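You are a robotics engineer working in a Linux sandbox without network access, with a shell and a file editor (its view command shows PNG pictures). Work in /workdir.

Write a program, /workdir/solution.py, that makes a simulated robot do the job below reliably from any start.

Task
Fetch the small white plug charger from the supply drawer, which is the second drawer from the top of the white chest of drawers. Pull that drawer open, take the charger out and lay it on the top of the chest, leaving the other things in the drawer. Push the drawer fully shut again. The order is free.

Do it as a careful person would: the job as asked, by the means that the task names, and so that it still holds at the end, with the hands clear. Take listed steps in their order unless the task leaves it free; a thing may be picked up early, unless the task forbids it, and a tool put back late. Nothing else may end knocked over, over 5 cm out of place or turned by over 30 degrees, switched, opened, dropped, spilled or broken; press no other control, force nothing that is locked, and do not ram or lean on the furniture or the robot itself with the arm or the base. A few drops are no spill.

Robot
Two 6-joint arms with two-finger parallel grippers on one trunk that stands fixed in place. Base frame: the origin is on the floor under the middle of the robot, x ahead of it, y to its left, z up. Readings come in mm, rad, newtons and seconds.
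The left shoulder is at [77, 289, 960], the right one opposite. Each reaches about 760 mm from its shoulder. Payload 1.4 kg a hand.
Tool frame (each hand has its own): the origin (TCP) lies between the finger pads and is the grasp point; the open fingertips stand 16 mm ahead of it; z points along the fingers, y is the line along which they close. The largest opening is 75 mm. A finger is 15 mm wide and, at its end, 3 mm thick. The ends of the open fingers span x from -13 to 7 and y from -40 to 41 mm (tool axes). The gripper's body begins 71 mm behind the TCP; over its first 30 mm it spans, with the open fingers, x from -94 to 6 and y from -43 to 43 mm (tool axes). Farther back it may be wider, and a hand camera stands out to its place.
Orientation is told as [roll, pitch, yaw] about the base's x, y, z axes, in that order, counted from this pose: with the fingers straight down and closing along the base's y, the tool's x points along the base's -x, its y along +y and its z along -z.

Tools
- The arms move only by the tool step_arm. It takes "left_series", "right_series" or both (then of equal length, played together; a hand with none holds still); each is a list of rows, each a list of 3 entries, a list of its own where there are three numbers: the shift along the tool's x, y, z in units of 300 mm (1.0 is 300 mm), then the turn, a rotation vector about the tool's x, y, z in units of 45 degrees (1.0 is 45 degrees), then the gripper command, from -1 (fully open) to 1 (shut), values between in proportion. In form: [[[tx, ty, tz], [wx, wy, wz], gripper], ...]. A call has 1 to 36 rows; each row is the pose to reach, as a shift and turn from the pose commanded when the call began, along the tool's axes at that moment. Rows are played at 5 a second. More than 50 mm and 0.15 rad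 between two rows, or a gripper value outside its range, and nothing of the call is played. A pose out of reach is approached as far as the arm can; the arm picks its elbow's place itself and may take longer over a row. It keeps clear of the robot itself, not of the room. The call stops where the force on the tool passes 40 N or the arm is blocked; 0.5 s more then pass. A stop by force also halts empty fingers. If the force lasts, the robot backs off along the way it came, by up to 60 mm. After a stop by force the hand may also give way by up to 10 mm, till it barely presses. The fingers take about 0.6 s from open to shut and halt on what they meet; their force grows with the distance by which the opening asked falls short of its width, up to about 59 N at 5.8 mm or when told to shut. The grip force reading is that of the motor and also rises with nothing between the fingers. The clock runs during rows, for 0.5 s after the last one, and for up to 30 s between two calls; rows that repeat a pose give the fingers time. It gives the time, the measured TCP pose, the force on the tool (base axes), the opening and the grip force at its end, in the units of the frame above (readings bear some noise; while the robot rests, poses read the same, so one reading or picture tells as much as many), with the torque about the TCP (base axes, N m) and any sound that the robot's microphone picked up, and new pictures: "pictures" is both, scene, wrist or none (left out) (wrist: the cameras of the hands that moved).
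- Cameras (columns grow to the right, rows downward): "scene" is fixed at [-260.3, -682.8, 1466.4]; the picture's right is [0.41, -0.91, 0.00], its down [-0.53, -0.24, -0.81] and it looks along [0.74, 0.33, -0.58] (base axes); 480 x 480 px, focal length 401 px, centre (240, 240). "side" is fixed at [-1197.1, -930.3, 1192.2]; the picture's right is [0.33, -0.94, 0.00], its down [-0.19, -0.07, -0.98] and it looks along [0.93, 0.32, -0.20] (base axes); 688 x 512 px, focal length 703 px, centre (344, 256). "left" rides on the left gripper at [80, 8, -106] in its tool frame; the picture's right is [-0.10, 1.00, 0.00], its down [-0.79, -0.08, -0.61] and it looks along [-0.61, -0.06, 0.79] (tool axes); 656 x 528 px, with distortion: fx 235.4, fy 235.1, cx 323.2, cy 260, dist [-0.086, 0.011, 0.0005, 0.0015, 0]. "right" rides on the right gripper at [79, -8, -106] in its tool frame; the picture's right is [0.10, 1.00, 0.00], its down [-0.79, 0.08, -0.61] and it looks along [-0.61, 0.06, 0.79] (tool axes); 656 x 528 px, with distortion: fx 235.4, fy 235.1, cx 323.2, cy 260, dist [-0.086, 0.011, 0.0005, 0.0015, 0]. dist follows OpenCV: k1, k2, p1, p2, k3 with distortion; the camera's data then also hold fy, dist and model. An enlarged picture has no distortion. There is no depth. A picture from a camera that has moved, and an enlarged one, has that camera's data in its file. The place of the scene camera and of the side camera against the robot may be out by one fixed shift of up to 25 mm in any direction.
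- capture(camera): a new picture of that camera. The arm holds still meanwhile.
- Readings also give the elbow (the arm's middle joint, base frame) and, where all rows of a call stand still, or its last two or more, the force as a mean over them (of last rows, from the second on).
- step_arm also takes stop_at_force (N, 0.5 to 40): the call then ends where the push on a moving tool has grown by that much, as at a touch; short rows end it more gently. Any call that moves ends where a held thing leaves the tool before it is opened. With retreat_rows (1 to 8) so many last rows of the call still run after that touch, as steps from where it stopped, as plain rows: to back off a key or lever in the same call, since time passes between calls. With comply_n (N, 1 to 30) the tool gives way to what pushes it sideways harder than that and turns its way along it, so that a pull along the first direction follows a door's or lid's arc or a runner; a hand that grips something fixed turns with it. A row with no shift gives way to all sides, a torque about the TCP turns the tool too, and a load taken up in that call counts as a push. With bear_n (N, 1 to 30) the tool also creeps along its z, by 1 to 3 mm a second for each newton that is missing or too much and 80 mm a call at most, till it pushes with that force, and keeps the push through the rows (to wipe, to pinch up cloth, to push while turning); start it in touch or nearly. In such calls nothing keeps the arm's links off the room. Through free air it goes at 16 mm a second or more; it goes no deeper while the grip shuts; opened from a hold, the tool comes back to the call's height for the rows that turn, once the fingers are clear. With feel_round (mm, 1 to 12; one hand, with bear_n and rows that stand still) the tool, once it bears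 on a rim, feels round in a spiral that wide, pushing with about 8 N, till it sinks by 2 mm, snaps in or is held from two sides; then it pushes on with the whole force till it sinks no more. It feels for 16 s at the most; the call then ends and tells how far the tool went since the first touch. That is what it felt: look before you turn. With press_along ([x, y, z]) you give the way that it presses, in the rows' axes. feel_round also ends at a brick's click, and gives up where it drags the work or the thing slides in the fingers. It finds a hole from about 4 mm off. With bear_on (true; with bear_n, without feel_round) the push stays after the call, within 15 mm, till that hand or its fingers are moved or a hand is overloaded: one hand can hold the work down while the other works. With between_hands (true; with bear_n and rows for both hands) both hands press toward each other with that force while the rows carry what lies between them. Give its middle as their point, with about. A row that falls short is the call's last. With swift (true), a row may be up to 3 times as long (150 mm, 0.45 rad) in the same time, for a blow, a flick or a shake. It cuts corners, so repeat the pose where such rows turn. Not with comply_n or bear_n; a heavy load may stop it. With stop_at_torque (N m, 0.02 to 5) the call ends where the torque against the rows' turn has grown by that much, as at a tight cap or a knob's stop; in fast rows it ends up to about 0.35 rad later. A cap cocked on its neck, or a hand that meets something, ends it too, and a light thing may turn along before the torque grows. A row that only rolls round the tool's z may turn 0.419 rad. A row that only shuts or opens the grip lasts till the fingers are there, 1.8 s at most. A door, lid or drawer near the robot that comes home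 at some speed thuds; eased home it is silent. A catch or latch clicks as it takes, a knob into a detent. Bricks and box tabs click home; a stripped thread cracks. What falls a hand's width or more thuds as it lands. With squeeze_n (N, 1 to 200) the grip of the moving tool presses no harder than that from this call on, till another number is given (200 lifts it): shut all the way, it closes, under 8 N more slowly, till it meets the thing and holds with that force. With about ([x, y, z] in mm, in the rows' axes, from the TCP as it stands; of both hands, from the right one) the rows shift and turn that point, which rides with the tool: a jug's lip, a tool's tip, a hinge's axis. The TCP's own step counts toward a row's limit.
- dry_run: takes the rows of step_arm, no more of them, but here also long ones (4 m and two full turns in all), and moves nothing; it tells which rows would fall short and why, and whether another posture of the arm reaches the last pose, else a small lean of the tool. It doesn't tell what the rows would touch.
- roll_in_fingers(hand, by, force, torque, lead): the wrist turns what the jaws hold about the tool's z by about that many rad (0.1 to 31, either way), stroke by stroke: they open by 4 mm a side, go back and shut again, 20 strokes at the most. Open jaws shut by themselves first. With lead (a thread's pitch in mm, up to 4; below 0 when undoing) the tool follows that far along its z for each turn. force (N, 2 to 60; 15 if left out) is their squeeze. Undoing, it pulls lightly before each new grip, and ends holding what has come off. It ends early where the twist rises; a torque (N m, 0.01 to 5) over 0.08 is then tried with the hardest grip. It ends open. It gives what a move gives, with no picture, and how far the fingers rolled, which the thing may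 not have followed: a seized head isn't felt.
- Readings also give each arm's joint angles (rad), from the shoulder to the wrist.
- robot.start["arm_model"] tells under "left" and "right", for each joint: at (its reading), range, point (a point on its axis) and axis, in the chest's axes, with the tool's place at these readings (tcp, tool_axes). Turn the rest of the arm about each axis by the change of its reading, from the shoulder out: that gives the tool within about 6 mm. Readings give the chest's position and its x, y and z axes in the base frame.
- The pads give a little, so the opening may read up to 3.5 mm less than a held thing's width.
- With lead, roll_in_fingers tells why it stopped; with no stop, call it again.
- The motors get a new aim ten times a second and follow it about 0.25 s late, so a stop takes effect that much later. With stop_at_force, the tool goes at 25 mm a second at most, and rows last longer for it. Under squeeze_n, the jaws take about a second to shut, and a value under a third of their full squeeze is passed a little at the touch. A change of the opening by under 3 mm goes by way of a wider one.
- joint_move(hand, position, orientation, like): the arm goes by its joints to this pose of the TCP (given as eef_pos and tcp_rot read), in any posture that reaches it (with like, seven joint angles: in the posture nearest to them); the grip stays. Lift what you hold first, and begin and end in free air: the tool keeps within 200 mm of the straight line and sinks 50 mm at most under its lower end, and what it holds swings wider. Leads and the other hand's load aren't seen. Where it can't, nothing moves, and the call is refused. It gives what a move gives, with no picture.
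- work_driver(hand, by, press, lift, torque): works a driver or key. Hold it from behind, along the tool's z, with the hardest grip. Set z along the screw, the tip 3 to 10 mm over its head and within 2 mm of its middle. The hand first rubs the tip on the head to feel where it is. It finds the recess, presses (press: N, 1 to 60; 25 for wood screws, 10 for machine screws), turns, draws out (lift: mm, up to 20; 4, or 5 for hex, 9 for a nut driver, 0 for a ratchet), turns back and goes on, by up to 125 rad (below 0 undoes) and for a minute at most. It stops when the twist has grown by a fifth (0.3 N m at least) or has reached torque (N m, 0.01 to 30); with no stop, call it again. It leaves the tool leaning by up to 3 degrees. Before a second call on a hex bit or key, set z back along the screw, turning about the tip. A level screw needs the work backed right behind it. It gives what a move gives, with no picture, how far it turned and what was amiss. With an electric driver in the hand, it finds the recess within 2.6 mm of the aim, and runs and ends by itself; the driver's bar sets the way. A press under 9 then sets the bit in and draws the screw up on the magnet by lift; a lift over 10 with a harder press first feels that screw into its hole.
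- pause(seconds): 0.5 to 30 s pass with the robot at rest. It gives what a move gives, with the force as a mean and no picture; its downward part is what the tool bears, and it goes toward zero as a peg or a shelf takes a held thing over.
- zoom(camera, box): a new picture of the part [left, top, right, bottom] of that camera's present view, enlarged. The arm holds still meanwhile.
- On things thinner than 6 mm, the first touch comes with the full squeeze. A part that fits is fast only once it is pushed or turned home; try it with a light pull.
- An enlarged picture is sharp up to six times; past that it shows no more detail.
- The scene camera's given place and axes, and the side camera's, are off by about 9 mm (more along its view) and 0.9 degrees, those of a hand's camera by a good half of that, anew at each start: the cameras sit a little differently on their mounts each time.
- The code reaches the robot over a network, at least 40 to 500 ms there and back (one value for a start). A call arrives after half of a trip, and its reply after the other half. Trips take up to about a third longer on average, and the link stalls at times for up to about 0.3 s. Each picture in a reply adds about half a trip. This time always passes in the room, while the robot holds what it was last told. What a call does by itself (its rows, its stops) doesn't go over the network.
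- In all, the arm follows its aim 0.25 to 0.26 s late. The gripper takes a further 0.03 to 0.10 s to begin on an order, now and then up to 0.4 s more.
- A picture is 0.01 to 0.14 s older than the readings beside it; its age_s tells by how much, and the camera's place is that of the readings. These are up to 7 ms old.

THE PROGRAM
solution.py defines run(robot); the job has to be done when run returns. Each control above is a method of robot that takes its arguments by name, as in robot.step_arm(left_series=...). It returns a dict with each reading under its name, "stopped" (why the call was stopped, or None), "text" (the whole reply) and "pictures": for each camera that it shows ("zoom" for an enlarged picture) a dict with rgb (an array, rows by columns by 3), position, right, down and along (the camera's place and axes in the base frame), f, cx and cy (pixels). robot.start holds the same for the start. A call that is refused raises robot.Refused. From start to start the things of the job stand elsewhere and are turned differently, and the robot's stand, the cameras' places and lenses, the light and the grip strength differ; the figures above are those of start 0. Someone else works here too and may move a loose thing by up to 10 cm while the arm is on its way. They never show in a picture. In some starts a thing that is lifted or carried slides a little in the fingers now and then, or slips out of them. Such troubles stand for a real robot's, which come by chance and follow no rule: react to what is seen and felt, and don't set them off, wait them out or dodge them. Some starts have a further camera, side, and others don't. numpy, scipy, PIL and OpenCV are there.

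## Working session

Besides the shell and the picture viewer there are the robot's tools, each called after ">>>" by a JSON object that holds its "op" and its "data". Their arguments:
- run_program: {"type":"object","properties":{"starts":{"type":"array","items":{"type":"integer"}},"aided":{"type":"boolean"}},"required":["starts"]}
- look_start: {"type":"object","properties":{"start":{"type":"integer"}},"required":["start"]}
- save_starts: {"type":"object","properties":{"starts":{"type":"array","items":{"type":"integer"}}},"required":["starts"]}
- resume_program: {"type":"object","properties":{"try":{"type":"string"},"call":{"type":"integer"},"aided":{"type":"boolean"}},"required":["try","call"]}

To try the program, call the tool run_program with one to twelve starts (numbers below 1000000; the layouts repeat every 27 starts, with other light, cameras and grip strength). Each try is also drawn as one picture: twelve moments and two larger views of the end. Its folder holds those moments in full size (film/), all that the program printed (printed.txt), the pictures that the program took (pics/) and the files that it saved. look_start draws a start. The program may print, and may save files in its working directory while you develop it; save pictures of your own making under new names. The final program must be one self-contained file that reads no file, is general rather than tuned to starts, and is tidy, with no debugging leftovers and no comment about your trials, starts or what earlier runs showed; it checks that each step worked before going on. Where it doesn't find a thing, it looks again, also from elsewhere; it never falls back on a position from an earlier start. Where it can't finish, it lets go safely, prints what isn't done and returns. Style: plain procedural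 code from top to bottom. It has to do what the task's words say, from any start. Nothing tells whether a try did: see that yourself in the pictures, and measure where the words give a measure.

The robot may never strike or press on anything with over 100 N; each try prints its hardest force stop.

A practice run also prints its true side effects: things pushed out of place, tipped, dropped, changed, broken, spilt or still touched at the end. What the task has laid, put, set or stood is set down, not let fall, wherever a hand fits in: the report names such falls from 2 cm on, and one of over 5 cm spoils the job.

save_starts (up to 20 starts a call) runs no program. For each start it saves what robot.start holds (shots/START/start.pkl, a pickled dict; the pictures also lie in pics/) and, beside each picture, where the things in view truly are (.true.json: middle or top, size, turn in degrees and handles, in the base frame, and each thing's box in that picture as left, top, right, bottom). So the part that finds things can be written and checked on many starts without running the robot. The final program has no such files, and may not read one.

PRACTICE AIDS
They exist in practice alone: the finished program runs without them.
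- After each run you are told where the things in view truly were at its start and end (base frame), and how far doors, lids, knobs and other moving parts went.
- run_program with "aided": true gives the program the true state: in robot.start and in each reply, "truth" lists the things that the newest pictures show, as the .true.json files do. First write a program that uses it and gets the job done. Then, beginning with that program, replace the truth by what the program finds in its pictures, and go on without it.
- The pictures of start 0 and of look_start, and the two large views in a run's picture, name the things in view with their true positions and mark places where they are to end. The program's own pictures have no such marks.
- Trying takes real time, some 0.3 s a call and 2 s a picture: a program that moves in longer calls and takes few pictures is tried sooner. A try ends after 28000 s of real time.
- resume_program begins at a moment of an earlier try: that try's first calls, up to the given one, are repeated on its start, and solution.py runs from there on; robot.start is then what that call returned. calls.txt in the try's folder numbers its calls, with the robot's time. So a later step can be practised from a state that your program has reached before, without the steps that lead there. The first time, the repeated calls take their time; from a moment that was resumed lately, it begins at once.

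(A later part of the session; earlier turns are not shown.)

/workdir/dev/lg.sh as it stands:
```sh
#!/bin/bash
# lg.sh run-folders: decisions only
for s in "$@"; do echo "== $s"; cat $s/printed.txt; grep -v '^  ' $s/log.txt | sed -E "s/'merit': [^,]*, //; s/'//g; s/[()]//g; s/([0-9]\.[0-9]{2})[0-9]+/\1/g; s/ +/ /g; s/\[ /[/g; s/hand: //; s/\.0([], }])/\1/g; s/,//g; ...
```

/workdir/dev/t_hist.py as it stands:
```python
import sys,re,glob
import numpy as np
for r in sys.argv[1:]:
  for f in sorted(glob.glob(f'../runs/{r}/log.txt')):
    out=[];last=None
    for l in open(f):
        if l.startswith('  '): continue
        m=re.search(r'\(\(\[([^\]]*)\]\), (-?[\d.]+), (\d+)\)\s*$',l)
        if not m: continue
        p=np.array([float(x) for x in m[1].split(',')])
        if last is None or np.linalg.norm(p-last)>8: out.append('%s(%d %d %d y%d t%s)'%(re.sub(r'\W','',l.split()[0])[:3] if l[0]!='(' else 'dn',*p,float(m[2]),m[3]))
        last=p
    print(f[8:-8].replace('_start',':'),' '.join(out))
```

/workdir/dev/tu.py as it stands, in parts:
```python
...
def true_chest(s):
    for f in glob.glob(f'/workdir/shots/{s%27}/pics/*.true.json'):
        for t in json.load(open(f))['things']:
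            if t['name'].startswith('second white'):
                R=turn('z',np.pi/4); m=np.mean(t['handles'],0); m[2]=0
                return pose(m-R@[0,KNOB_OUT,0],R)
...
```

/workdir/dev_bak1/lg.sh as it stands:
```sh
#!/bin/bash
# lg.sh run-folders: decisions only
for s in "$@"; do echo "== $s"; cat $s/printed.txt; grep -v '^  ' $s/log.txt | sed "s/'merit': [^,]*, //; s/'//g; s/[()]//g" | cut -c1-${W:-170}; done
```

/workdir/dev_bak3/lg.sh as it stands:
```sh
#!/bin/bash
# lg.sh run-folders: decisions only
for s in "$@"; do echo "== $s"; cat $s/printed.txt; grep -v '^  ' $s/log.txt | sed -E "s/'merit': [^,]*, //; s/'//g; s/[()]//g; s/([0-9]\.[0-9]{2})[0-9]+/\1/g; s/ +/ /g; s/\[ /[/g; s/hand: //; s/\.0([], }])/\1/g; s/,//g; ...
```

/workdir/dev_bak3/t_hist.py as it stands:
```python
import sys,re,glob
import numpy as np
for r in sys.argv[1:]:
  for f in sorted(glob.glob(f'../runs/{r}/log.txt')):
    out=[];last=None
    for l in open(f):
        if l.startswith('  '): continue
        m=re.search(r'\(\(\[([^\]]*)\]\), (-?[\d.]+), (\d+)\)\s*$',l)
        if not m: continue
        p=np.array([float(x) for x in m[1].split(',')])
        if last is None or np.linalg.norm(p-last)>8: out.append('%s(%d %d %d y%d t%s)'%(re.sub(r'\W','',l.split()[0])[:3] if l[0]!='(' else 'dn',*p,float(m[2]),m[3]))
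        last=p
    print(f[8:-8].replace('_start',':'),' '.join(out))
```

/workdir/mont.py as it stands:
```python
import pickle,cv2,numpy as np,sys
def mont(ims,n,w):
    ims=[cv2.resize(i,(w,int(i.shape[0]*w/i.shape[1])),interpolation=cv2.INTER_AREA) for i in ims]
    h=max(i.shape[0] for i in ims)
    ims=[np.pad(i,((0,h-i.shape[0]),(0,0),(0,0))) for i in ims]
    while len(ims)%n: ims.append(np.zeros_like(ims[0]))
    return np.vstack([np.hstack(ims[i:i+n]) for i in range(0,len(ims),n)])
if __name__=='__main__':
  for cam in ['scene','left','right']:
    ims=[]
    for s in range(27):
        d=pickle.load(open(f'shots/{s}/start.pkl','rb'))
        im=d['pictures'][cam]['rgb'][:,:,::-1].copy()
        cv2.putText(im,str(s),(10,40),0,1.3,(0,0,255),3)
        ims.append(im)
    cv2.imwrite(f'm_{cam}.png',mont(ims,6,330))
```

>>> {"op": "run_program", "data": {"starts": [62,63,64,66,69,70,71,75,76,77,78,79], "aided": true}}

```text
start 62: the program ran to its end; ended at 226 s after 92 calls; force stops 0; side effects: none; picture: runs/025_start62/film.png
truly, at the start (base frame, mm): second white chest drawer middle [561.0, -349.0, 527.0], slid to 0.0 (shut 0.0, open 343.0); white chest top top [609.0, -397.0, 820.0], turned -135.0 degrees; tea towel middle [362.0, -503.0, 823.0], its own corners [[501.0, -472.0, 821.0], [497.0, -467.0, 823.0], [491.0, -474.0, 824.0], [492.0, -477.0, 825.0]], 27% lying open; measuring jug middle [587.0, -361.0, 892.0], turned -115.0 degrees; top white chest drawer middle [562.0, -350.0, 696.0], slid to 0.0 (shut 0.0, open 343.0)
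truly, at the end (base frame, mm): second white chest drawer middle [561.0, -349.0, 527.0], slid to -0.0 (shut 0.0, open 343.0); plug charger middle [591.0, -175.0, 832.0], turned 170.0 degrees; white chest top top [609.0, -397.0, 820.0], turned -135.0 degrees; tea towel middle [362.0, -503.0, 823.0], its own corners [[501.0, -472.0, 821.0], [497.0, -467.0, 823.0], [491.0, -474.0, 824.0], [492.0, -477.0, 825.0]], 27% lying open; measuring jug middle [587.0, -361.0, 892.0], turned -115.0 degrees; mug middle [445.0, -700.0, 867.0], turned 175.0 degrees
truly, parts that move: second white chest drawer slides from 0 (shut) to 343 (open) mm: 0 at the start, 0 to 343 on the way, -0 at the end; top white chest drawer slides from 0 (shut) to 343 (open) mm: 0 at the start, 0 to 0 on the way, 0 at the end; third white chest drawer slides from 0 (shut) to 343 (open) mm: 0 at the start, 0 to 0 on the way, 0 at the end; bottom white chest drawer slides from 0 (shut) to 343 (open) mm: 0 at the start, 0 to 0 on the way, 0 at the end

start 63: the program ran to its end; ended at 173 s after 73 calls; force stops 0; side effects: none; picture: runs/025_start63/film.png
truly, at the start (base frame, mm): second white chest drawer middle [526.0, -314.0, 527.0], slid to 0.0 (shut 0.0, open 343.0); white chest top top [573.0, -361.0, 820.0], turned -135.0 degrees; measuring jug middle [551.0, -325.0, 892.0], turned -115.0 degrees; tea towel middle [327.0, -467.0, 823.0], its own corners [[465.0, -437.0, 821.0], [461.0, -431.0, 823.0], [456.0, -438.0, 824.0], [457.0, -442.0, 825.0]], 27% lying open; top white chest drawer middle [527.0, -315.0, 696.0], slid to 0.0 (shut 0.0, open 343.0)
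truly, at the end (base frame, mm): second white chest drawer middle [526.0, -314.0, 527.0], slid to -0.0 (shut 0.0, open 343.0); plug charger middle [582.0, -146.0, 832.0], turned -29.0 degrees; white chest top top [573.0, -361.0, 820.0], turned -135.0 degrees; tea towel middle [327.0, -467.0, 823.0], its own corners [[465.0, -437.0, 821.0], [461.0, -431.0, 823.0], [456.0, -438.0, 824.0], [457.0, -442.0, 825.0]], 27% lying open; measuring jug middle [551.0, -325.0, 892.0], turned -115.0 degrees; mug middle [410.0, -665.0, 867.0], turned 175.0 degrees; top white chest drawer middle [527.0, -315.0, 696.0], slid to 0.0 (shut 0.0, open 343.0)
truly, parts that move: second white chest drawer slides from 0 (shut) to 343 (open) mm: 0 at the start, 0 to 343 on the way, -0 at the end; top white chest drawer slides from 0 (shut) to 343 (open) mm: 0 at the start, 0 to 0 on the way, 0 at the end; third white chest drawer slides from 0 (shut) to 343 (open) mm: 0 at the start, 0 to 0 on the way, 0 at the end; bottom white chest drawer slides from 0 (shut) to 343 (open) mm: 0 at the start, 0 to 0 on the way, 0 at the end

start 64: the program ran to its end; ended at 185 s after 68 calls; force stops 0; side effects: none; picture: runs/025_start64/film.png
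truly, at the start (base frame, mm): second white chest drawer middle [561.0, -279.0, 527.0], slid to 0.0 (shut 0.0, open 343.0); white chest top top [609.0, -326.0, 820.0], turned -135.0 degrees; tea towel middle [362.0, -432.0, 823.0], its own corners [[501.0, -402.0, 821.0], [497.0, -396.0, 823.0], [491.0, -403.0, 824.0], [492.0, -407.0, 825.0]], 27% lying open; measuring jug middle [587.0, -290.0, 892.0], turned -115.0 degrees; top white chest drawer middle [562.0, -279.0, 696.0], slid to 0.0 (shut 0.0, open 343.0)
truly, at the end (base frame, mm): second white chest drawer middle [561.0, -279.0, 527.0], slid to -0.0 (shut 0.0, open 343.0); plug charger middle [623.0, -101.0, 832.0], turned 6.0 degrees; white chest top top [609.0, -326.0, 820.0], turned -135.0 degrees; tea towel middle [362.0, -432.0, 823.0], its own corners [[501.0, -402.0, 821.0], [497.0, -396.0, 823.0], [491.0, -403.0, 824.0], [492.0, -407.0, 825.0]], 27% lying open; measuring jug middle [587.0, -290.0, 892.0], turned -115.0 degrees
truly, parts that move: second white chest drawer slides from 0 (shut) to 343 (open) mm: 0 at the start, 0 to 332.6 on the way, -0 at the end; top white chest drawer slides from 0 (shut) to 343 (open) mm: 0 at the start, 0 to 0 on the way, 0 at the end; third white chest drawer slides from 0 (shut) to 343 (open) mm: 0 at the start, 0 to 0 on the way, 0 at the end

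start 66: the program ran to its end; ended at 158 s after 66 calls; force stops 0; side effects: none; picture: runs/025_start66/film.png
truly, at the start (base frame, mm): second white chest drawer middle [526.0, -314.0, 527.0], slid to 0.0 (shut 0.0, open 343.0); white chest top top [573.0, -361.0, 820.0], turned -135.0 degrees; measuring jug middle [551.0, -325.0, 892.0], turned -115.0 degrees; tea towel middle [327.0, -467.0, 823.0], its own corners [[465.0, -437.0, 821.0], [461.0, -431.0, 823.0], [456.0, -438.0, 824.0], [457.0, -442.0, 825.0]], 27% lying open; top white chest drawer middle [527.0, -315.0, 696.0], slid to 0.0 (shut 0.0, open 343.0)
truly, at the end (base frame, mm): second white chest drawer middle [526.0, -314.0, 527.0], slid to -0.0 (shut 0.0, open 343.0); plug charger middle [558.0, -159.0, 832.0], turned 7.0 degrees; white chest top top [573.0, -361.0, 820.0], turned -135.0 degrees; tea towel middle [327.0, -467.0, 823.0], its own corners [[465.0, -437.0, 821.0], [461.0, -431.0, 823.0], [456.0, -438.0, 824.0], [457.0, -442.0, 825.0]], 27% lying open; measuring jug middle [551.0, -325.0, 892.0], turned -115.0 degrees
truly, parts that move: second white chest drawer slides from 0 (shut) to 343 (open) mm: 0 at the start, 0 to 343 on the way, -0 at the end; top white chest drawer slides from 0 (shut) to 343 (open) mm: 0 at the start, 0 to 0 on the way, 0 at the end; third white chest drawer slides from 0 (shut) to 343 (open) mm: 0 at the start, 0 to 0 on the way, 0 at the end

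start 69: the program ran to its end; ended at 244 s after 92 calls; force stops 0; side effects: none; picture: runs/025_start69/film.png
truly, at the start (base frame, mm): second white chest drawer middle [526.0, -385.0, 527.0], slid to 0.0 (shut 0.0, open 343.0); white chest top top [573.0, -432.0, 820.0], turned -135.0 degrees; measuring jug middle [551.0, -396.0, 892.0], turned -115.0 degrees; tea towel middle [327.0, -538.0, 823.0], its own corners [[465.0, -508.0, 821.0], [461.0, -502.0, 823.0], [456.0, -509.0, 824.0], [457.0, -513.0, 825.0]], 27% lying open
truly, at the end (base frame, mm): second white chest drawer middle [526.0, -385.0, 527.0], slid to -0.0 (shut 0.0, open 343.0); plug charger middle [536.0, -235.0, 832.0], turned -173.0 degrees; white chest top top [573.0, -432.0, 820.0], turned -135.0 degrees; tea towel middle [327.0, -538.0, 823.0], its own corners [[465.0, -508.0, 821.0], [461.0, -502.0, 823.0], [456.0, -509.0, 824.0], [457.0, -513.0, 825.0]], 27% lying open; measuring jug middle [551.0, -396.0, 892.0], turned -115.0 degrees; mug middle [410.0, -735.0, 867.0], turned 175.0 degrees
truly, parts that move: second white chest drawer slides from 0 (shut) to 343 (open) mm: 0 at the start, 0 to 343 on the way, -0 at the end; top white chest drawer slides from 0 (shut) to 343 (open) mm: 0 at the start, 0 to 0 on the way, 0 at the end; third white chest drawer slides from 0 (shut) to 343 (open) mm: 0 at the start, 0 to 0 on the way, 0 at the end; bottom white chest drawer slides from 0 (shut) to 343 (open) mm: 0 at the start, 0 to 0 on the way, 0 at the end

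start 70: the program ran to its end; ended at 218 s after 91 calls; force stops 0; side effects: none; picture: runs/025_start70/film.png
truly, at the start (base frame, mm): second white chest drawer middle [561.0, -349.0, 527.0], slid to 0.0 (shut 0.0, open 343.0); white chest top top [609.0, -397.0, 820.0], turned -135.0 degrees; measuring jug middle [587.0, -361.0, 892.0], turned -115.0 degrees; tea towel middle [362.0, -503.0, 823.0], its own corners [[501.0, -472.0, 821.0], [497.0, -467.0, 823.0], [491.0, -474.0, 824.0], [492.0, -477.0, 825.0]], 27% lying open; top white chest drawer middle [562.0, -350.0, 696.0], slid to 0.0 (shut 0.0, open 343.0)
truly, at the end (base frame, mm): second white chest drawer middle [561.0, -349.0, 527.0], slid to -0.0 (shut 0.0, open 343.0); plug charger middle [606.0, -178.0, 832.0], turned -173.0 degrees; white chest top top [609.0, -397.0, 820.0], turned -135.0 degrees; tea towel middle [362.0, -503.0, 823.0], its own corners [[501.0, -472.0, 821.0], [497.0, -467.0, 823.0], [491.0, -474.0, 824.0], [492.0, -477.0, 825.0]], 27% lying open; measuring jug middle [587.0, -361.0, 892.0], turned -115.0 degrees; mug middle [445.0, -700.0, 867.0], turned 175.0 degrees
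truly, parts that move: second white chest drawer slides from 0 (shut) to 343 (open) mm: 0 at the start, 0 to 343 on the way, -0 at the end; top white chest drawer slides from 0 (shut) to 343 (open) mm: 0 at the start, 0 to 0 on the way, 0 at the end; third white chest drawer slides from 0 (shut) to 343 (open) mm: 0 at the start, 0 to 0 on the way, 0 at the end; bottom white chest drawer slides from 0 (shut) to 343 (open) mm: 0 at the start, 0 to 0 on the way, 0 at the end

start 71: the program ran to its end; ended at 174 s after 68 calls; force stops 0; side effects: none; picture: runs/025_start71/film.png
truly, at the start (base frame, mm): second white chest drawer middle [526.0, -314.0, 527.0], slid to 0.0 (shut 0.0, open 343.0); white chest top top [573.0, -361.0, 820.0], turned -135.0 degrees; measuring jug middle [551.0, -325.0, 892.0], turned -115.0 degrees; tea towel middle [327.0, -467.0, 823.0], its own corners [[465.0, -437.0, 821.0], [461.0, -431.0, 823.0], [456.0, -438.0, 824.0], [457.0, -442.0, 825.0]], 27% lying open; top white chest drawer middle [527.0, -315.0, 696.0], slid to 0.0 (shut 0.0, open 343.0)
truly, at the end (base frame, mm): second white chest drawer middle [526.0, -314.0, 527.0], slid to -0.0 (shut 0.0, open 343.0); plug charger middle [538.0, -168.0, 832.0], turned -173.0 degrees; white chest top top [573.0, -361.0, 820.0], turned -135.0 degrees; tea towel middle [327.0, -467.0, 823.0], its own corners [[465.0, -437.0, 821.0], [461.0, -431.0, 823.0], [456.0, -438.0, 824.0], [457.0, -442.0, 825.0]], 27% lying open; measuring jug middle [551.0, -325.0, 892.0], turned -115.0 degrees; mug middle [410.0, -665.0, 867.0], turned 175.0 degrees; top white chest drawer middle [527.0, -315.0, 696.0], slid to 0.0 (shut 0.0, open 343.0)
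truly, parts that move: second white chest drawer slides from 0 (shut) to 343 (open) mm: 0 at the start, 0 to 343 on the way, -0 at the end; top white chest drawer slides from 0 (shut) to 343 (open) mm: 0 at the start, 0 to 0 on the way, 0 at the end; third white chest drawer slides from 0 (shut) to 343 (open) mm: 0 at the start, 0 to 0 on the way, 0 at the end

start 75: the program ran to its end; ended at 170 s after 67 calls; force stops 0; side effects: none; picture: runs/025_start75/film.png
truly, at the start (base frame, mm): second white chest drawer middle [526.0, -314.0, 527.0], slid to 0.0 (shut 0.0, open 343.0); white chest top top [573.0, -361.0, 820.0], turned -135.0 degrees; measuring jug middle [551.0, -325.0, 892.0], turned -115.0 degrees; tea towel middle [327.0, -467.0, 823.0], its own corners [[465.0, -437.0, 821.0], [461.0, -431.0, 823.0], [456.0, -438.0, 824.0], [457.0, -442.0, 825.0]], 27% lying open; top white chest drawer middle [527.0, -315.0, 696.0], slid to 0.0 (shut 0.0, open 343.0)
truly, at the end (base frame, mm): second white chest drawer middle [526.0, -314.0, 527.0], slid to -0.0 (shut 0.0, open 343.0); plug charger middle [563.0, -143.0, 832.0], turned -174.0 degrees; white chest top top [573.0, -361.0, 820.0], turned -135.0 degrees; tea towel middle [327.0, -467.0, 823.0], its own corners [[465.0, -437.0, 821.0], [461.0, -431.0, 823.0], [456.0, -438.0, 824.0], [457.0, -442.0, 825.0]], 27% lying open; measuring jug middle [551.0, -325.0, 892.0], turned -115.0 degrees; mug middle [410.0, -665.0, 867.0], turned 175.0 degrees; top white chest drawer middle [527.0, -315.0, 696.0], slid to 0.0 (shut 0.0, open 343.0)
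truly, parts that move: second white chest drawer slides from 0 (shut) to 343 (open) mm: 0 at the start, 0 to 343 on the way, -0 at the end; top white chest drawer slides from 0 (shut) to 343 (open) mm: 0 at the start, 0 to 0 on the way, 0 at the end; third white chest drawer slides from 0 (shut) to 343 (open) mm: 0 at the start, 0 to 0 on the way, 0 at the end

start 76: the program ran to its end; ended at 300 s after 130 calls; force stops 0; side effects: none; picture: runs/025_start76/film.png
truly, at the start (base frame, mm): second white chest drawer middle [526.0, -314.0, 527.0], slid to 0.0 (shut 0.0, open 343.0); white chest top top [573.0, -361.0, 820.0], turned -135.0 degrees; measuring jug middle [551.0, -325.0, 892.0], turned -115.0 degrees; tea towel middle [327.0, -467.0, 823.0], its own corners [[465.0, -437.0, 821.0], [461.0, -431.0, 823.0], [456.0, -438.0, 824.0], [457.0, -442.0, 825.0]], 27% lying open; top white chest drawer middle [527.0, -315.0, 696.0], slid to 0.0 (shut 0.0, open 343.0)
truly, at the end (base frame, mm): second white chest drawer middle [526.0, -314.0, 527.0], slid to -0.0 (shut 0.0, open 343.0); plug charger middle [568.0, -138.0, 838.0], turned 152.0 degrees; white chest top top [573.0, -361.0, 820.0], turned -135.0 degrees; tea towel middle [327.0, -467.0, 823.0], its own corners [[465.0, -437.0, 821.0], [461.0, -431.0, 823.0], [456.0, -438.0, 824.0], [457.0, -442.0, 825.0]], 27% lying open; measuring jug middle [551.0, -325.0, 892.0], turned -115.0 degrees; mug middle [410.0, -665.0, 867.0], turned 175.0 degrees; top white chest drawer middle [527.0, -315.0, 696.0], slid to 0.0 (shut 0.0, open 343.0)
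truly, parts that move: second white chest drawer slides from 0 (shut) to 343 (open) mm: 0 at the start, 0 to 343 on the way, -0 at the end; top white chest drawer slides from 0 (shut) to 343 (open) mm: 0 at the start, 0 to 0 on the way, 0 at the end; third white chest drawer slides from 0 (shut) to 343 (open) mm: 0 at the start, 0 to 0 on the way, 0 at the end; bottom white chest drawer slides from 0 (shut) to 343 (open) mm: 0 at the start, 0 to 0 on the way, 0 at the end

start 77: the program ran to its end; ended at 184 s after 72 calls; force stops 0; side effects: none; picture: runs/025_start77/film.png
truly, at the start (base frame, mm): second white chest drawer middle [491.0, -349.0, 527.0], slid to 0.0 (shut 0.0, open 343.0); white chest top top [538.0, -397.0, 820.0], turned -135.0 degrees; measuring jug middle [516.0, -361.0, 892.0], turned -115.0 degrees; tea towel middle [291.0, -503.0, 823.0], its own corners [[430.0, -472.0, 821.0], [426.0, -467.0, 823.0], [420.0, -474.0, 824.0], [421.0, -477.0, 825.0]], 27% lying open; top white chest drawer middle [491.0, -350.0, 696.0], slid to 0.0 (shut 0.0, open 343.0); long grain rice box middle [742.0, -304.0, 905.0], turned -130.0 degrees
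truly, at the end (base frame, mm): second white chest drawer middle [491.0, -349.0, 527.0], slid to -0.0 (shut 0.0, open 343.0); plug charger middle [571.0, -171.0, 832.0], turned -45.0 degrees; white chest top top [538.0, -397.0, 820.0], turned -135.0 degrees; measuring jug middle [516.0, -361.0, 892.0], turned -115.0 degrees; tea towel middle [291.0, -503.0, 823.0], its own corners [[430.0, -472.0, 821.0], [426.0, -467.0, 823.0], [420.0, -474.0, 824.0], [421.0, -477.0, 825.0]], 27% lying open
truly, parts that move: second white chest drawer slides from 0 (shut) to 343 (open) mm: 0 at the start, 0 to 343 on the way, -0 at the end; top white chest drawer slides from 0 (shut) to 343 (open) mm: 0 at the start, 0 to 0 on the way, 0 at the end; third white chest drawer slides from 0 (shut) to 343 (open) mm: 0 at the start, 0 to 0 on the way, 0 at the end; bottom white chest drawer slides from 0 (shut) to 343 (open) mm: 0 at the start, 0 to 0 on the way, 0 at the end

start 78: the program ran to its end; ended at 182 s after 69 calls; force stops 0; side effects: none; picture: runs/025_start78/film.png
truly, at the start (base frame, mm): second white chest drawer middle [526.0, -314.0, 527.0], slid to 0.0 (shut 0.0, open 343.0); white chest top top [573.0, -361.0, 820.0], turned -135.0 degrees; measuring jug middle [551.0, -325.0, 892.0], turned -115.0 degrees; tea towel middle [327.0, -467.0, 823.0], its own corners [[465.0, -437.0, 821.0], [461.0, -431.0, 823.0], [456.0, -438.0, 824.0], [457.0, -442.0, 825.0]], 27% lying open; top white chest drawer middle [527.0, -315.0, 696.0], slid to 0.0 (shut 0.0, open 343.0)
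truly, at the end (base frame, mm): second white chest drawer middle [526.0, -314.0, 527.0], slid to -0.0 (shut 0.0, open 343.0); plug charger middle [593.0, -139.0, 832.0], turned -11.0 degrees; white chest top top [573.0, -361.0, 820.0], turned -135.0 degrees; tea towel middle [327.0, -467.0, 823.0], its own corners [[465.0, -437.0, 821.0], [461.0, -431.0, 823.0], [456.0, -438.0, 824.0], [457.0, -442.0, 825.0]], 27% lying open; measuring jug middle [551.0, -325.0, 892.0], turned -115.0 degrees; mug middle [410.0, -665.0, 867.0], turned 175.0 degrees; top white chest drawer middle [527.0, -315.0, 696.0], slid to 0.0 (shut 0.0, open 343.0)
truly, parts that move: second white chest drawer slides from 0 (shut) to 343 (open) mm: 0 at the start, 0 to 343 on the way, -0 at the end; top white chest drawer slides from 0 (shut) to 343 (open) mm: 0 at the start, 0 to 0 on the way, 0 at the end; third white chest drawer slides from 0 (shut) to 343 (open) mm: 0 at the start, 0 to 0 on the way, 0 at the end; bottom white chest drawer slides from 0 (shut) to 343 (open) mm: 0 at the start, 0 to 0 on the way, 0 at the end

start 79: the program ran to its end; ended at 173 s after 68 calls; force stops 0; side effects: none; picture: runs/025_start79/film.png
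truly, at the start (base frame, mm): second white chest drawer middle [526.0, -314.0, 527.0], slid to 0.0 (shut 0.0, open 343.0); white chest top top [573.0, -361.0, 820.0], turned -135.0 degrees; measuring jug middle [551.0, -325.0, 892.0], turned -115.0 degrees; tea towel middle [327.0, -467.0, 823.0], its own corners [[465.0, -437.0, 821.0], [461.0, -431.0, 823.0], [456.0, -438.0, 824.0], [457.0, -442.0, 825.0]], 27% lying open; top white chest drawer middle [527.0, -315.0, 696.0], slid to 0.0 (shut 0.0, open 343.0)
truly, at the end (base frame, mm): second white chest drawer middle [526.0, -314.0, 527.0], slid to -0.0 (shut 0.0, open 343.0); plug charger middle [621.0, -86.0, 832.0], turned -173.0 degrees; white chest top top [573.0, -361.0, 820.0], turned -135.0 degrees; tea towel middle [327.0, -467.0, 823.0], its own corners [[465.0, -437.0, 821.0], [461.0, -431.0, 823.0], [456.0, -438.0, 824.0], [457.0, -442.0, 825.0]], 27% lying open; measuring jug middle [551.0, -325.0, 892.0], turned -115.0 degrees; mug middle [410.0, -665.0, 867.0], turned 175.0 degrees; top white chest drawer middle [527.0, -315.0, 696.0], slid to 0.0 (shut 0.0, open 343.0)
truly, parts that move: second white chest drawer slides from 0 (shut) to 343 (open) mm: 0 at the start, 0 to 343 on the way, -0 at the end; top white chest drawer slides from 0 (shut) to 343 (open) mm: 0 at the start, 0 to 0 on the way, 0 at the end; third white chest drawer slides from 0 (shut) to 343 (open) mm: 0 at the start, 0 to 0 on the way, 0 at the end
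```

```bash
cd /workdir/dev && python3 t_hist.py '025*' | cut -c1-400; W=200 X='^knob|^top' ./lg.sh ../runs/025_start76 ; W=200 X='^top' ./lg.sh ../runs/025_start64 | head -8; grep -n -A3 "^knob" ../runs/025_start64/log.txt | cut -c1-10 | head -3; sed -n 14,28p ../runs/025_start64/log.txt | cut -c1-170
```

```text
025:62 cha(-20 122 505 y100 t0) dn(151 -55 835 y125 t19)
025:63 cha(62 42 505 y-14 t0) dn(156 -60 839 y-73 t15)
025:64 cha(-11 190 505 y63 t0) dn(163 -59 843 y-39 t24) cha(161 -57 832 y-39 t0)
025:66 cha(46 119 505 y-19 t0) dn(124 -53 833 y-38 t2)
025:69 cha(79 189 505 y-88 t0) dn(120 -53 832 y142 t1)
025:70 cha(-41 70 505 y87 t0) dn(160 -61 833 y142 t3)
025:71 cha(-39 104 505 y101 t0) dn(120 -56 834 y142 t6)
025:75 cha(-26 122 505 y171 t0) dn(158 -59 835 y141 t19)
025:76 cha(97 35 505 y145 t0) rak(67 82 505 y144 t0) cha(200 2 511 y79 t90) rak(121 22 511 y79 t90) rak(117 94 511 y81 t90) dn(156 -60 839 y108 t89)
025:77 cha(-28 48 505 y-82 t0) dn(183 -66 832 y-91 t0)
025:78 cha(24 83 505 y-122 t0) dn(166 -64 839 y-55 t13)
025:79 cha(59 158 505 y-126 t0) dn(243 -63 837 y142 t30) cha(235 -58 832 y142 t0)
== ../runs/025_start76
top right [-25 -25 -25 -25 -25 -25 -25 -25 -25 -150 -150 -109 -101 -105 -145 -150 -150 -150 -150 -150 -133 -129 -25 -25]
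plan {left side: 1 around: 0.17 leans: 0.59 0.69 to: 343}
knob [-2. 0. -2.] 0.97
opening 343 343.0
charger [97.5 32.5 508. ] 1.3 [96.9 35.9 509.2] 144 12 [97.6 35.5 505. ] 145 0
pick plan {right grip: [1 3.14 0.84 -0.21 4 10] easy: 0} False
rake {right move: [-32.11 55.62 0]}
again 0.93 [94.6 37.3 504.8] 145 [97.6 35.5 505. ] 145 0
touch -0.04 [98.3 34.8 505. ] 145 0
raked [67.1 82.8 505. ] 144 0
charger [60. 83.5 508. ] 1.25 [62.6 82.6 504.1] 144 12 [62.1 84.9 505. ] 144 0
pick plan {right grip: [1 3.14 0.42 0 4 0] easy: 1} False
again 0.97 [59.7 87.5 503.8] 144 [62.1 84.9 505. ] 144 0
again 0.97 [59.3 87.4 503.5] 143 [62.1 84.9 505. ] 144 0
gripped 35.2 [62.8 85.6 505. ] 144 0
lay [150. -55. 17.2 30. 32.7] 24 21.67
LOST [106.1 133.8 765.5]
charger [199.5 -9.5 508. ] 1.16 [195.7 9.4 515.8] -101 18 [200.4 2.7 511. ] 79 90
pick plan {left grip: [2 3.14 0.84 0.21 4 10] easy: 0} False
rake {left move: [-85.79 22.99 0]}
again 0.88 [197.8 8.3 512.4] -99 [200.4 2.7 511. ] 79 90
touch -0.74 [200.4 2.7 511. ] 79 90
raked [121.2 22.5 511. ] 79 90
charger [186. 136. 508.] 0.65 None [121.  25.9 511. ] 82 90
charger [183. 158.5 508. ] 0.67 None [121.  25.9 511. ] 82 90
charger [117. 19. 508.] 1.21 [120.8 22.9 509. ] 82 18 [121.  25.9 511. ] 82 90
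pick plan {left grip: [2 0 0.84 0 4 5] easy: 0} False
rake {right move: [0 84.22 0]}
again 0.9 [118.  28.5 511.7] 81 [121.  25.9 511. ] 82 90
touch 1.06 [121.  25.9 511. ] 82 90
raked [117.3 94.5 511. ] 81 90
charger [120. 89.5 508. ] 1.23 [117.1 91.2 507.7] 77 18 [116.1 93.9 511. ] 78 90
pick plan {right grip: [2 0 0.31 0 4 0] easy: 1} False
again 1 [115.4 95.1 509.5] 77 [116.1 93.9 511. ] 78 90
again 0.97 [114.7 95.3 509.2] 78 [116.1 93.9 511. ] 78 90
gripped 23.2 [116.8 94.6 511. ] 78 90
lay [150. -55. 17.2 30. 32.7] 18 24.96
down at -0.38 True
[156.4 -60.  839. ] 108 89
charger [158. -70.5 835. ] 1.14 [152.9 -62.9 839.1] 107 18 [156.9 -60.7 838. ] 107 90
plan {left to: 0} [315. 17.9 600. ]
slide felt 4.34 1 1
== ../runs/025_start64
plan {left side: 1 around: 0 leans: 0.59 0.69 to: 343}
knob [-2. 0. -2.] 1.02
opening 340.14 332.5
charger [-12. 188.6 508. ] 1.25 [-11.6 187.2 502.4] 63 12 [-11.4 190.2 505. ] 63 0
pick plan {right grip: [1 0 0.21 0 4 0] easy: 1} False
again 1 [-17.2 195.2 505.4] 64 [-11.4 190.2 505. ] 63 0
again 0.97 [-17.2 195.4 505.7] 64 [-11.4 190.2 505. ] 63 0
13:knob [-
14-  l t52
15-  l t53
  l t52.1 n5 [224.8  49.8 543.2] err [ 1.4 -1.7  3.2] 1.1 F [-4.7, 3.9, 5.8] gap 75.3  
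  l t53.3 n1 [224.5  51.9 539. ] err [-0.3 -0.4 -1. ] 0.4 F [-2.6, 1.9, 4.0] gap 75.3  
  l t56.2 n8 [227.5  18.8 540.6] err [1.2 2.3 0.6] 0.4 F [0.4, -0.3, 0.2] gap 75.3 row 8 (left hand): force 
  l t59.8 n4 [225.2  18.8 540.4] err [-1.6 -1.6 -0.2] 0.6 F [3.1, -1.6, -0.3] gap 33.2  
  l t65.7 n25 [221.4 331.1 542.7] err [ 3.4 -8.8  2.3] 1.6 F [2.0, -5.8, 0.3] gap 33.2  
  l t70.4 n20 [220.5 358.9 543.4] err [ 11.2 -12.6   0.7] 1.0 F [-0.5, -2.1, 0.3] gap 33.3 row 19 (left hand): force 
  l t72.9 n4 [221.3 359.7 543.4] err [-0.   1.1  0. ] 0.1 F [0.3, -0.7, 0.1] gap 75.0  
  l t75.0 n6 [225.1 418.5 544.2] err [3.6 1.9 0.8] 0.8 F [0.8, 0.7, 2.3] gap 75.0  
opening 340.14 332.5
  l t83.6 n15 [216.7 401.3 651.9] err [-7.5 -0.4 -4.8] 1.0 F [-0.8, 0.1, -2.1] gap 75.0  
  l t87.8 n16 [  0.  168.3 781.6] err [ 2.  -2.   6.6] 0.6 F [-1.9, 3.0, 0.5] gap 75.0  
charger [-12.  188.6 508. ] 1.25 (([-11.6, 187.2, 502.4]), 63, 12) (([-11.4, 190.2, 505. ]), 63.0, 0)
pick plan {'merit': 63.71, 'hand': 'right', 'grip': [1.0, 0.0, 0.21, 0.0, 4.0, 0.0], 'easy': 1.0} False
  l t95.9 n21 [ 241.7  574.8 1028.2] err [ 1.  -0.9  2.8] 1.2 F [1.8, 0.0, 2.2] gap 75.0  
  r t100.5 n18 [-16.8 172.9 573.5] err [1.7 0.5 3.3] 0.6 F [-2.1, -2.0, 2.8] gap 75.0  
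```

View /workdir/runs/025_start76/film.png

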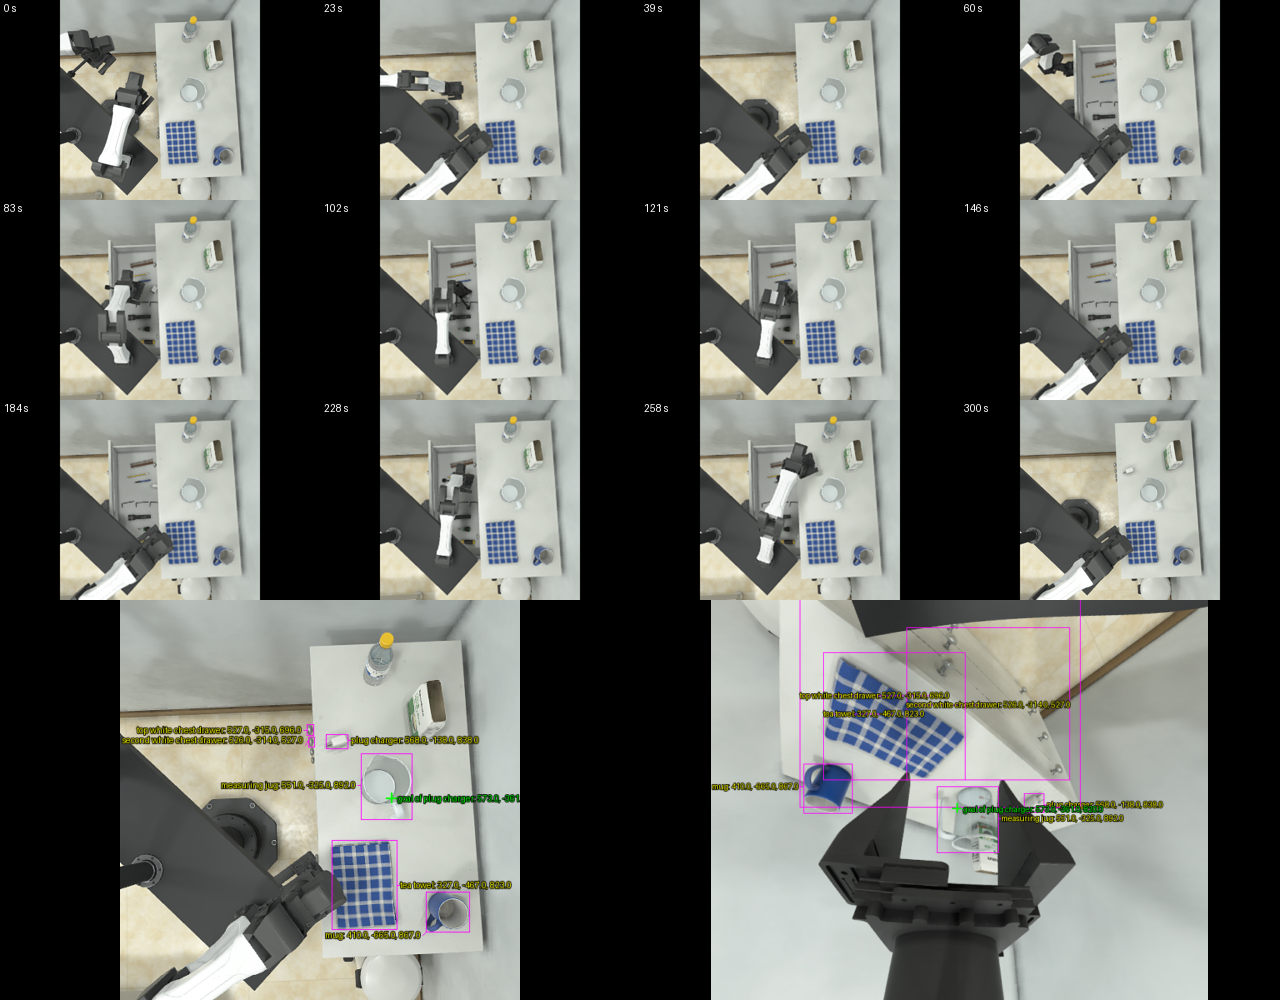

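```bash
cd /workdir/runs && grep -H "^opening" *_start10/log.txt *_start37/log.txt *_start64/log.txt 2>/dev/null | tail -8; for f in 02[2-5]*/log.txt; do grep "^opening" $f | tail -1; done | sort | uniq -c | sort -k3 -n | head -20
```

```text
009_start10/log.txt:opening 339.68 332.5
018_start37/log.txt:opening 339.47 332.5
025_start64/log.txt:opening 340.14 332.5
      1 opening 340.14 332.5
      1 opening 343.0 342.9
     37 opening 343.0 343.0
```

```bash
cd /workdir/dev && sed -n '1,17p;95,163p' p_kin.py; sed -n '98,128p' p_find.py; ls ../runs/025_start64/film | head -20
```

```text
# ---------------------------------------------------------------- the robot (mm, rad)

HANDS = ("left", "right")
ARM_BASE = {"left": np.array([60.0, 300.0, 960.0]), "right": np.array([60.0, -300.0, 960.0])}
SHOULDER_OUT, UPPER_ARM, FOREARM, FOREARM_BEND, WRIST_LINK = 20.0, 264.0, 252.2, 0.2402, 74.0
WRIST_TO_TCP = np.array([44.0, 0.0, 166.3])
JOINT_LOW = np.array([-2.3, -1.536, 0.30, -1.536, -1.536, -2.059])
JOINT_HIGH = np.array([2.3, 2.059, 3.054, 1.536, 1.536, 2.059])
FINGERS_DOWN = np.diag([-1.0, 1.0, -1.0])
OPENING = 75.0
BEAM = np.array([[-75.0, -440.0, 797.0], [166.0, 440.0, 872.0]])
COLUMN_RADIUS, MAST_RADIUS = 88.0, 32.0
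UP = np.array([0.0, 0.0, 1.0])
NO_SLACK = (0, 0, 0, 0, 0, 0)
OFFSET_SPREAD = np.radians([0.7, 0.8, 1.3, 3.0, 2.5, 3.0])




def arm_balls(hand, joints, gap):
    """Balls that cover the arm: centres, radii and parts (0 upper arm ... 3 gripper, 4 fingers, 5 their tips)."""
    g = gap / 2
    parts = [[(0, 0, z, 36) for z in (90, 135, 180, 225)] + [(0, 0, 264, 44)],
             [(-45, 0, 25, 36)] + [(-60, 0, z, 32) for z in (65, 105, 145, 185, 215)],
             [(0, 0, 0, 36), (0, 0, 35, 36), (-40, 0, 70, 37), (-62, 0, 72, 33)],
             [(-44, 0, z, 30) for z in (-110, -135, -160, -185)]
             + [(93, 0, -124, 23), (55, 0, -130, 8), (20, 0, -130, 8)]
             + [(x, y, -84, 13) for x in (-5, -44, -83) for y in (-31, 0, 31)] + [(-82, 0, -110, 15)],
             [(x, s * (g + y), z, r) for s in (-1, 1) for x, y, z, r in
              ((-3, 14, -64, 11), (-44, 14, -62, 11), (-85, 14, -64, 10), (0, 8, -38, 7), (-50, 7, -38, 7))],
             [(x, s * (g + y), z, r) for s in (-1, 1) for x, y, z, r in
              ((3, 4, -14, 4), (-32, 4, -14, 4), (4, 2, 13, 3), (-9, 2, 13, 3))]]
    frames = arm_frames(hand, joints)
    centres = []
    for index, balls in enumerate(parts):
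        frame = frames[min(index, 3)]
        turned = np.array(balls, float)[:, :3] @ np.swapaxes(frame[..., :3, :3], -1, -2)
        centres.append(turned + frame[..., None, :3, 3])
    radii = np.array([ball[3] for balls in parts for ball in balls], float)
    return np.concatenate(centres, -2), radii, np.repeat(np.arange(len(parts)), [len(balls) for balls in parts])


def box_distance(points, box):
    outside = np.maximum(box[0] - points, points - box[1])
    return np.linalg.norm(np.maximum(outside, 0), axis=-1) + np.minimum(outside.max(-1), 0)


def clearance(hand, joints, gap, room, slack=NO_SLACK):
    """Least distance of the arm from the room and from the robot itself; slack is added to it part by part."""
    centres, radii, part = arm_balls(hand, joints, gap)
    free = box_distance(centres, BEAM)
    post = np.where(centres[..., 2] < BEAM[0, 2], COLUMN_RADIUS, MAST_RADIUS)
    free = np.minimum(free, np.hypot(centres[..., 0], centres[..., 1]) - post)
    in_chest = apply(np.linalg.inv(room["chest"]), centres)
    for box in room["boxes"]:
        free = np.minimum(free, box_distance(in_chest, box) + np.array(slack)[part])
    if len(room["other arm"]):
        others = room["other arm"]
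        squares = (centres ** 2).sum(-1)[..., None] - 2 * centres @ others[:, :3].T + (others[:, :3] ** 2).sum(-1)
        free = np.minimum(free, (np.sqrt(np.maximum(squares, 0)) - others[:, 3]).min(-1) - 15)
    own = [(centres[..., i:i + 1, :], radii[i]) for i in np.flatnonzero(part == 0)[:3]]
    for centre, radius in own + [(ARM_BASE[hand] - [0, 0, z], 45) for z in (0, 55)]:
        free = np.where(part >= 3, np.minimum(free, np.linalg.norm(centres - centre, axis=-1) - radius), free)
    return (free - radii).min(-1)


def joint_margin(joints):
    return np.minimum(joints - JOINT_LOW, JOINT_HIGH - joints).min(-1)


def wrist_out(joints):
    """How far the wrist is ahead of the arm's upright axis; near that axis the arm could swing round."""
    pitches = np.cumsum(joints[..., 1:4], -1) - [0, FOREARM_BEND, 0]
    return SHOULDER_OUT + np.sin(pitches) @ [UPPER_ARM, FOREARM, WRIST_LINK]


def ease(hand, poses, gap, room, slack=NO_SLACK):
    """How much room tool poses leave, in mm: the least of clearance, spare reach and spare joint travel."""
    joints, spare = joints_for(hand, poses.reshape(-1, 4, 4))
    result = np.min([spare, joint_margin(joints - room["offsets"]) * 160, wrist_out(joints) - 70], 0)
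    possible = np.flatnonzero(result > 0)
    for chunk in np.array_split(possible, len(possible) // 2000 + 1) if len(possible) else []:
        result[chunk] = np.minimum(result[chunk], clearance(hand, joints[chunk], gap, room, slack))
    return result.reshape(poses.shape[:-2])


SHUT_TIPS = grid_of([-8, 7], [-3, 3], [16])


def knob_pose(side, opening, around, lean):
    """Grip on a knob of the supply drawer (chest frame): leaning from its axis, at 'around' = 0 from above."""
    axes = turn("y", around) @ turn("x", lean) @ np.array([[0, 1, 0], [0, 0, -1], [-1, 0, 0.0]])
    knob = np.stack(np.broadcast_arrays(side * KNOB_OFFSET, np.asarray(opening) + KNOB_OUT, KNOB_HEIGHTS[1]), -1)
    return pose(knob + 5 * turn("y", around) @ -UP, axes)


def plan_pull(job, hand):
    """The grip on a knob with which this hand draws the drawer out farthest, and with the most room."""
    arounds, leans = degrees(-90, 90, 10), degrees(10, 46, 3)
    openings = np.linspace(job["opening"], DRAWER_TRAVEL, 9)
    best = None
    for side in (-1, 1):
        table = np.array([ease(hand, job["chest"] @ knob_pose(side, opening, arounds[:, None], leans), OPENING,
                               room_for(job, hand, opening), KNOB_SLACK) for opening in openings])
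        standoff = job["chest"] @ knob_pose(side, job["opening"] + KNOB_STANDOFF, arounds[:, None], leans)
        table[0] = np.minimum(table[0], ease(hand, standoff, OPENING, room_for(job, hand)))
        for count in range(2, len(openings) + 1):
            for first in np.flatnonzero(leans < np.radians(35)):
                for last in range(first, min(first + 7, len(leans))):
                    index = np.linspace(first, last, count).round().astype(int)
                    room = table[np.arange(count), :, index].min(0)
                    merit = 10 * openings[count - 1] + np.minimum(room, 28) - 3 * np.abs(arounds) - 0.5 * (last - first)
                    merit = np.where(room > 11, merit, -np.inf)
                    if np.isfinite(merit.max()) and (best is None or merit.max() > best["merit"]):
                        best = {"merit": merit.max(), "hand": hand, "side": side, "around": arounds[merit.argmax()],
                                "leans": (leans[first], leans[last]), "to": openings[count - 1]}
    return best
00_0s.png
01_17s.png
02_33s.png
03_56s.png
04_71s.png
05_89s.png
06_102s.png
07_114s.png
08_130s.png
09_157s.png
10_174s.png
11_185s.png
```

```bash
cd /workdir/dev && python3 - <<'E'
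from tu import *
for L in (0,1,2,10,13,14):
    C=true_chest(L); print(L,np.linalg.inv(C)[:3,3])
E
sed -n 12,24p ../runs/018_start37/log.txt | cut -c1-150 | grep -v "^knob" | tail -8; python3 - <<'E'
from PIL import Image
im=Image.open('/workdir/runs/025_start64/film/04_71s.png'); print(im.size); im.resize((900,int(900*im.size[1]/im.size[0]))).save('/workdir/dev/m.png')
E
```

```text
0 [-149.9  447.6    0. ]
1 [-99.7 497.8   0. ]
2 [-149.9  498.5    0. ]
10 [-200.1  448.3    0. ]
13 [ 49.5 548.    0. ]
14 [-99.7 448.3   0. ]
  l t66.0 n25 [223.  330.8 543. ] err [ 4.7 -6.2  3.4] 1.3 F [2.1, -5.8, 0.4] gap 33.2  
  l t69.4 n13 [222.3 357.  543.7] err [ 11.9 -12.9   0.7] 1.4 F [1.1, -0.4, 0.3] gap 33.2 row 12 (left hand): force 
  l t72.0 n4 [222.1 357.5 543.5] err [-0.5  0.2 -0.2] 0.3 F [0.6, -0.4, -0.8] gap 74.7  
  l t74.1 n6 [221.9 420.8 540.7] err [-2.4  2.2 -2.8] 0.5 F [0.0, -2.2, -2.4] gap 74.7  
opening 339.47 332.5
  l t84.3 n22 [ 249.4  572.6 1022.8] err [ 1.9 -0.1 -2.6] 0.7 F [1.0, -0.7, -2.5] gap 74.7  
  r t88.7 n15 [ -1.6 131.2 777.6] err [-1.6 -0.7  2.6] 0.5 F [-3.3, -2.3, 1.1] gap 75.3  
charger [-10.5 191.  508. ] 1.3 (([-10.2, 190.1, 504.4]), 63, 12) (([-11.4, 190.2, 505. ]), 63.0, 0)
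(640, 400)
```

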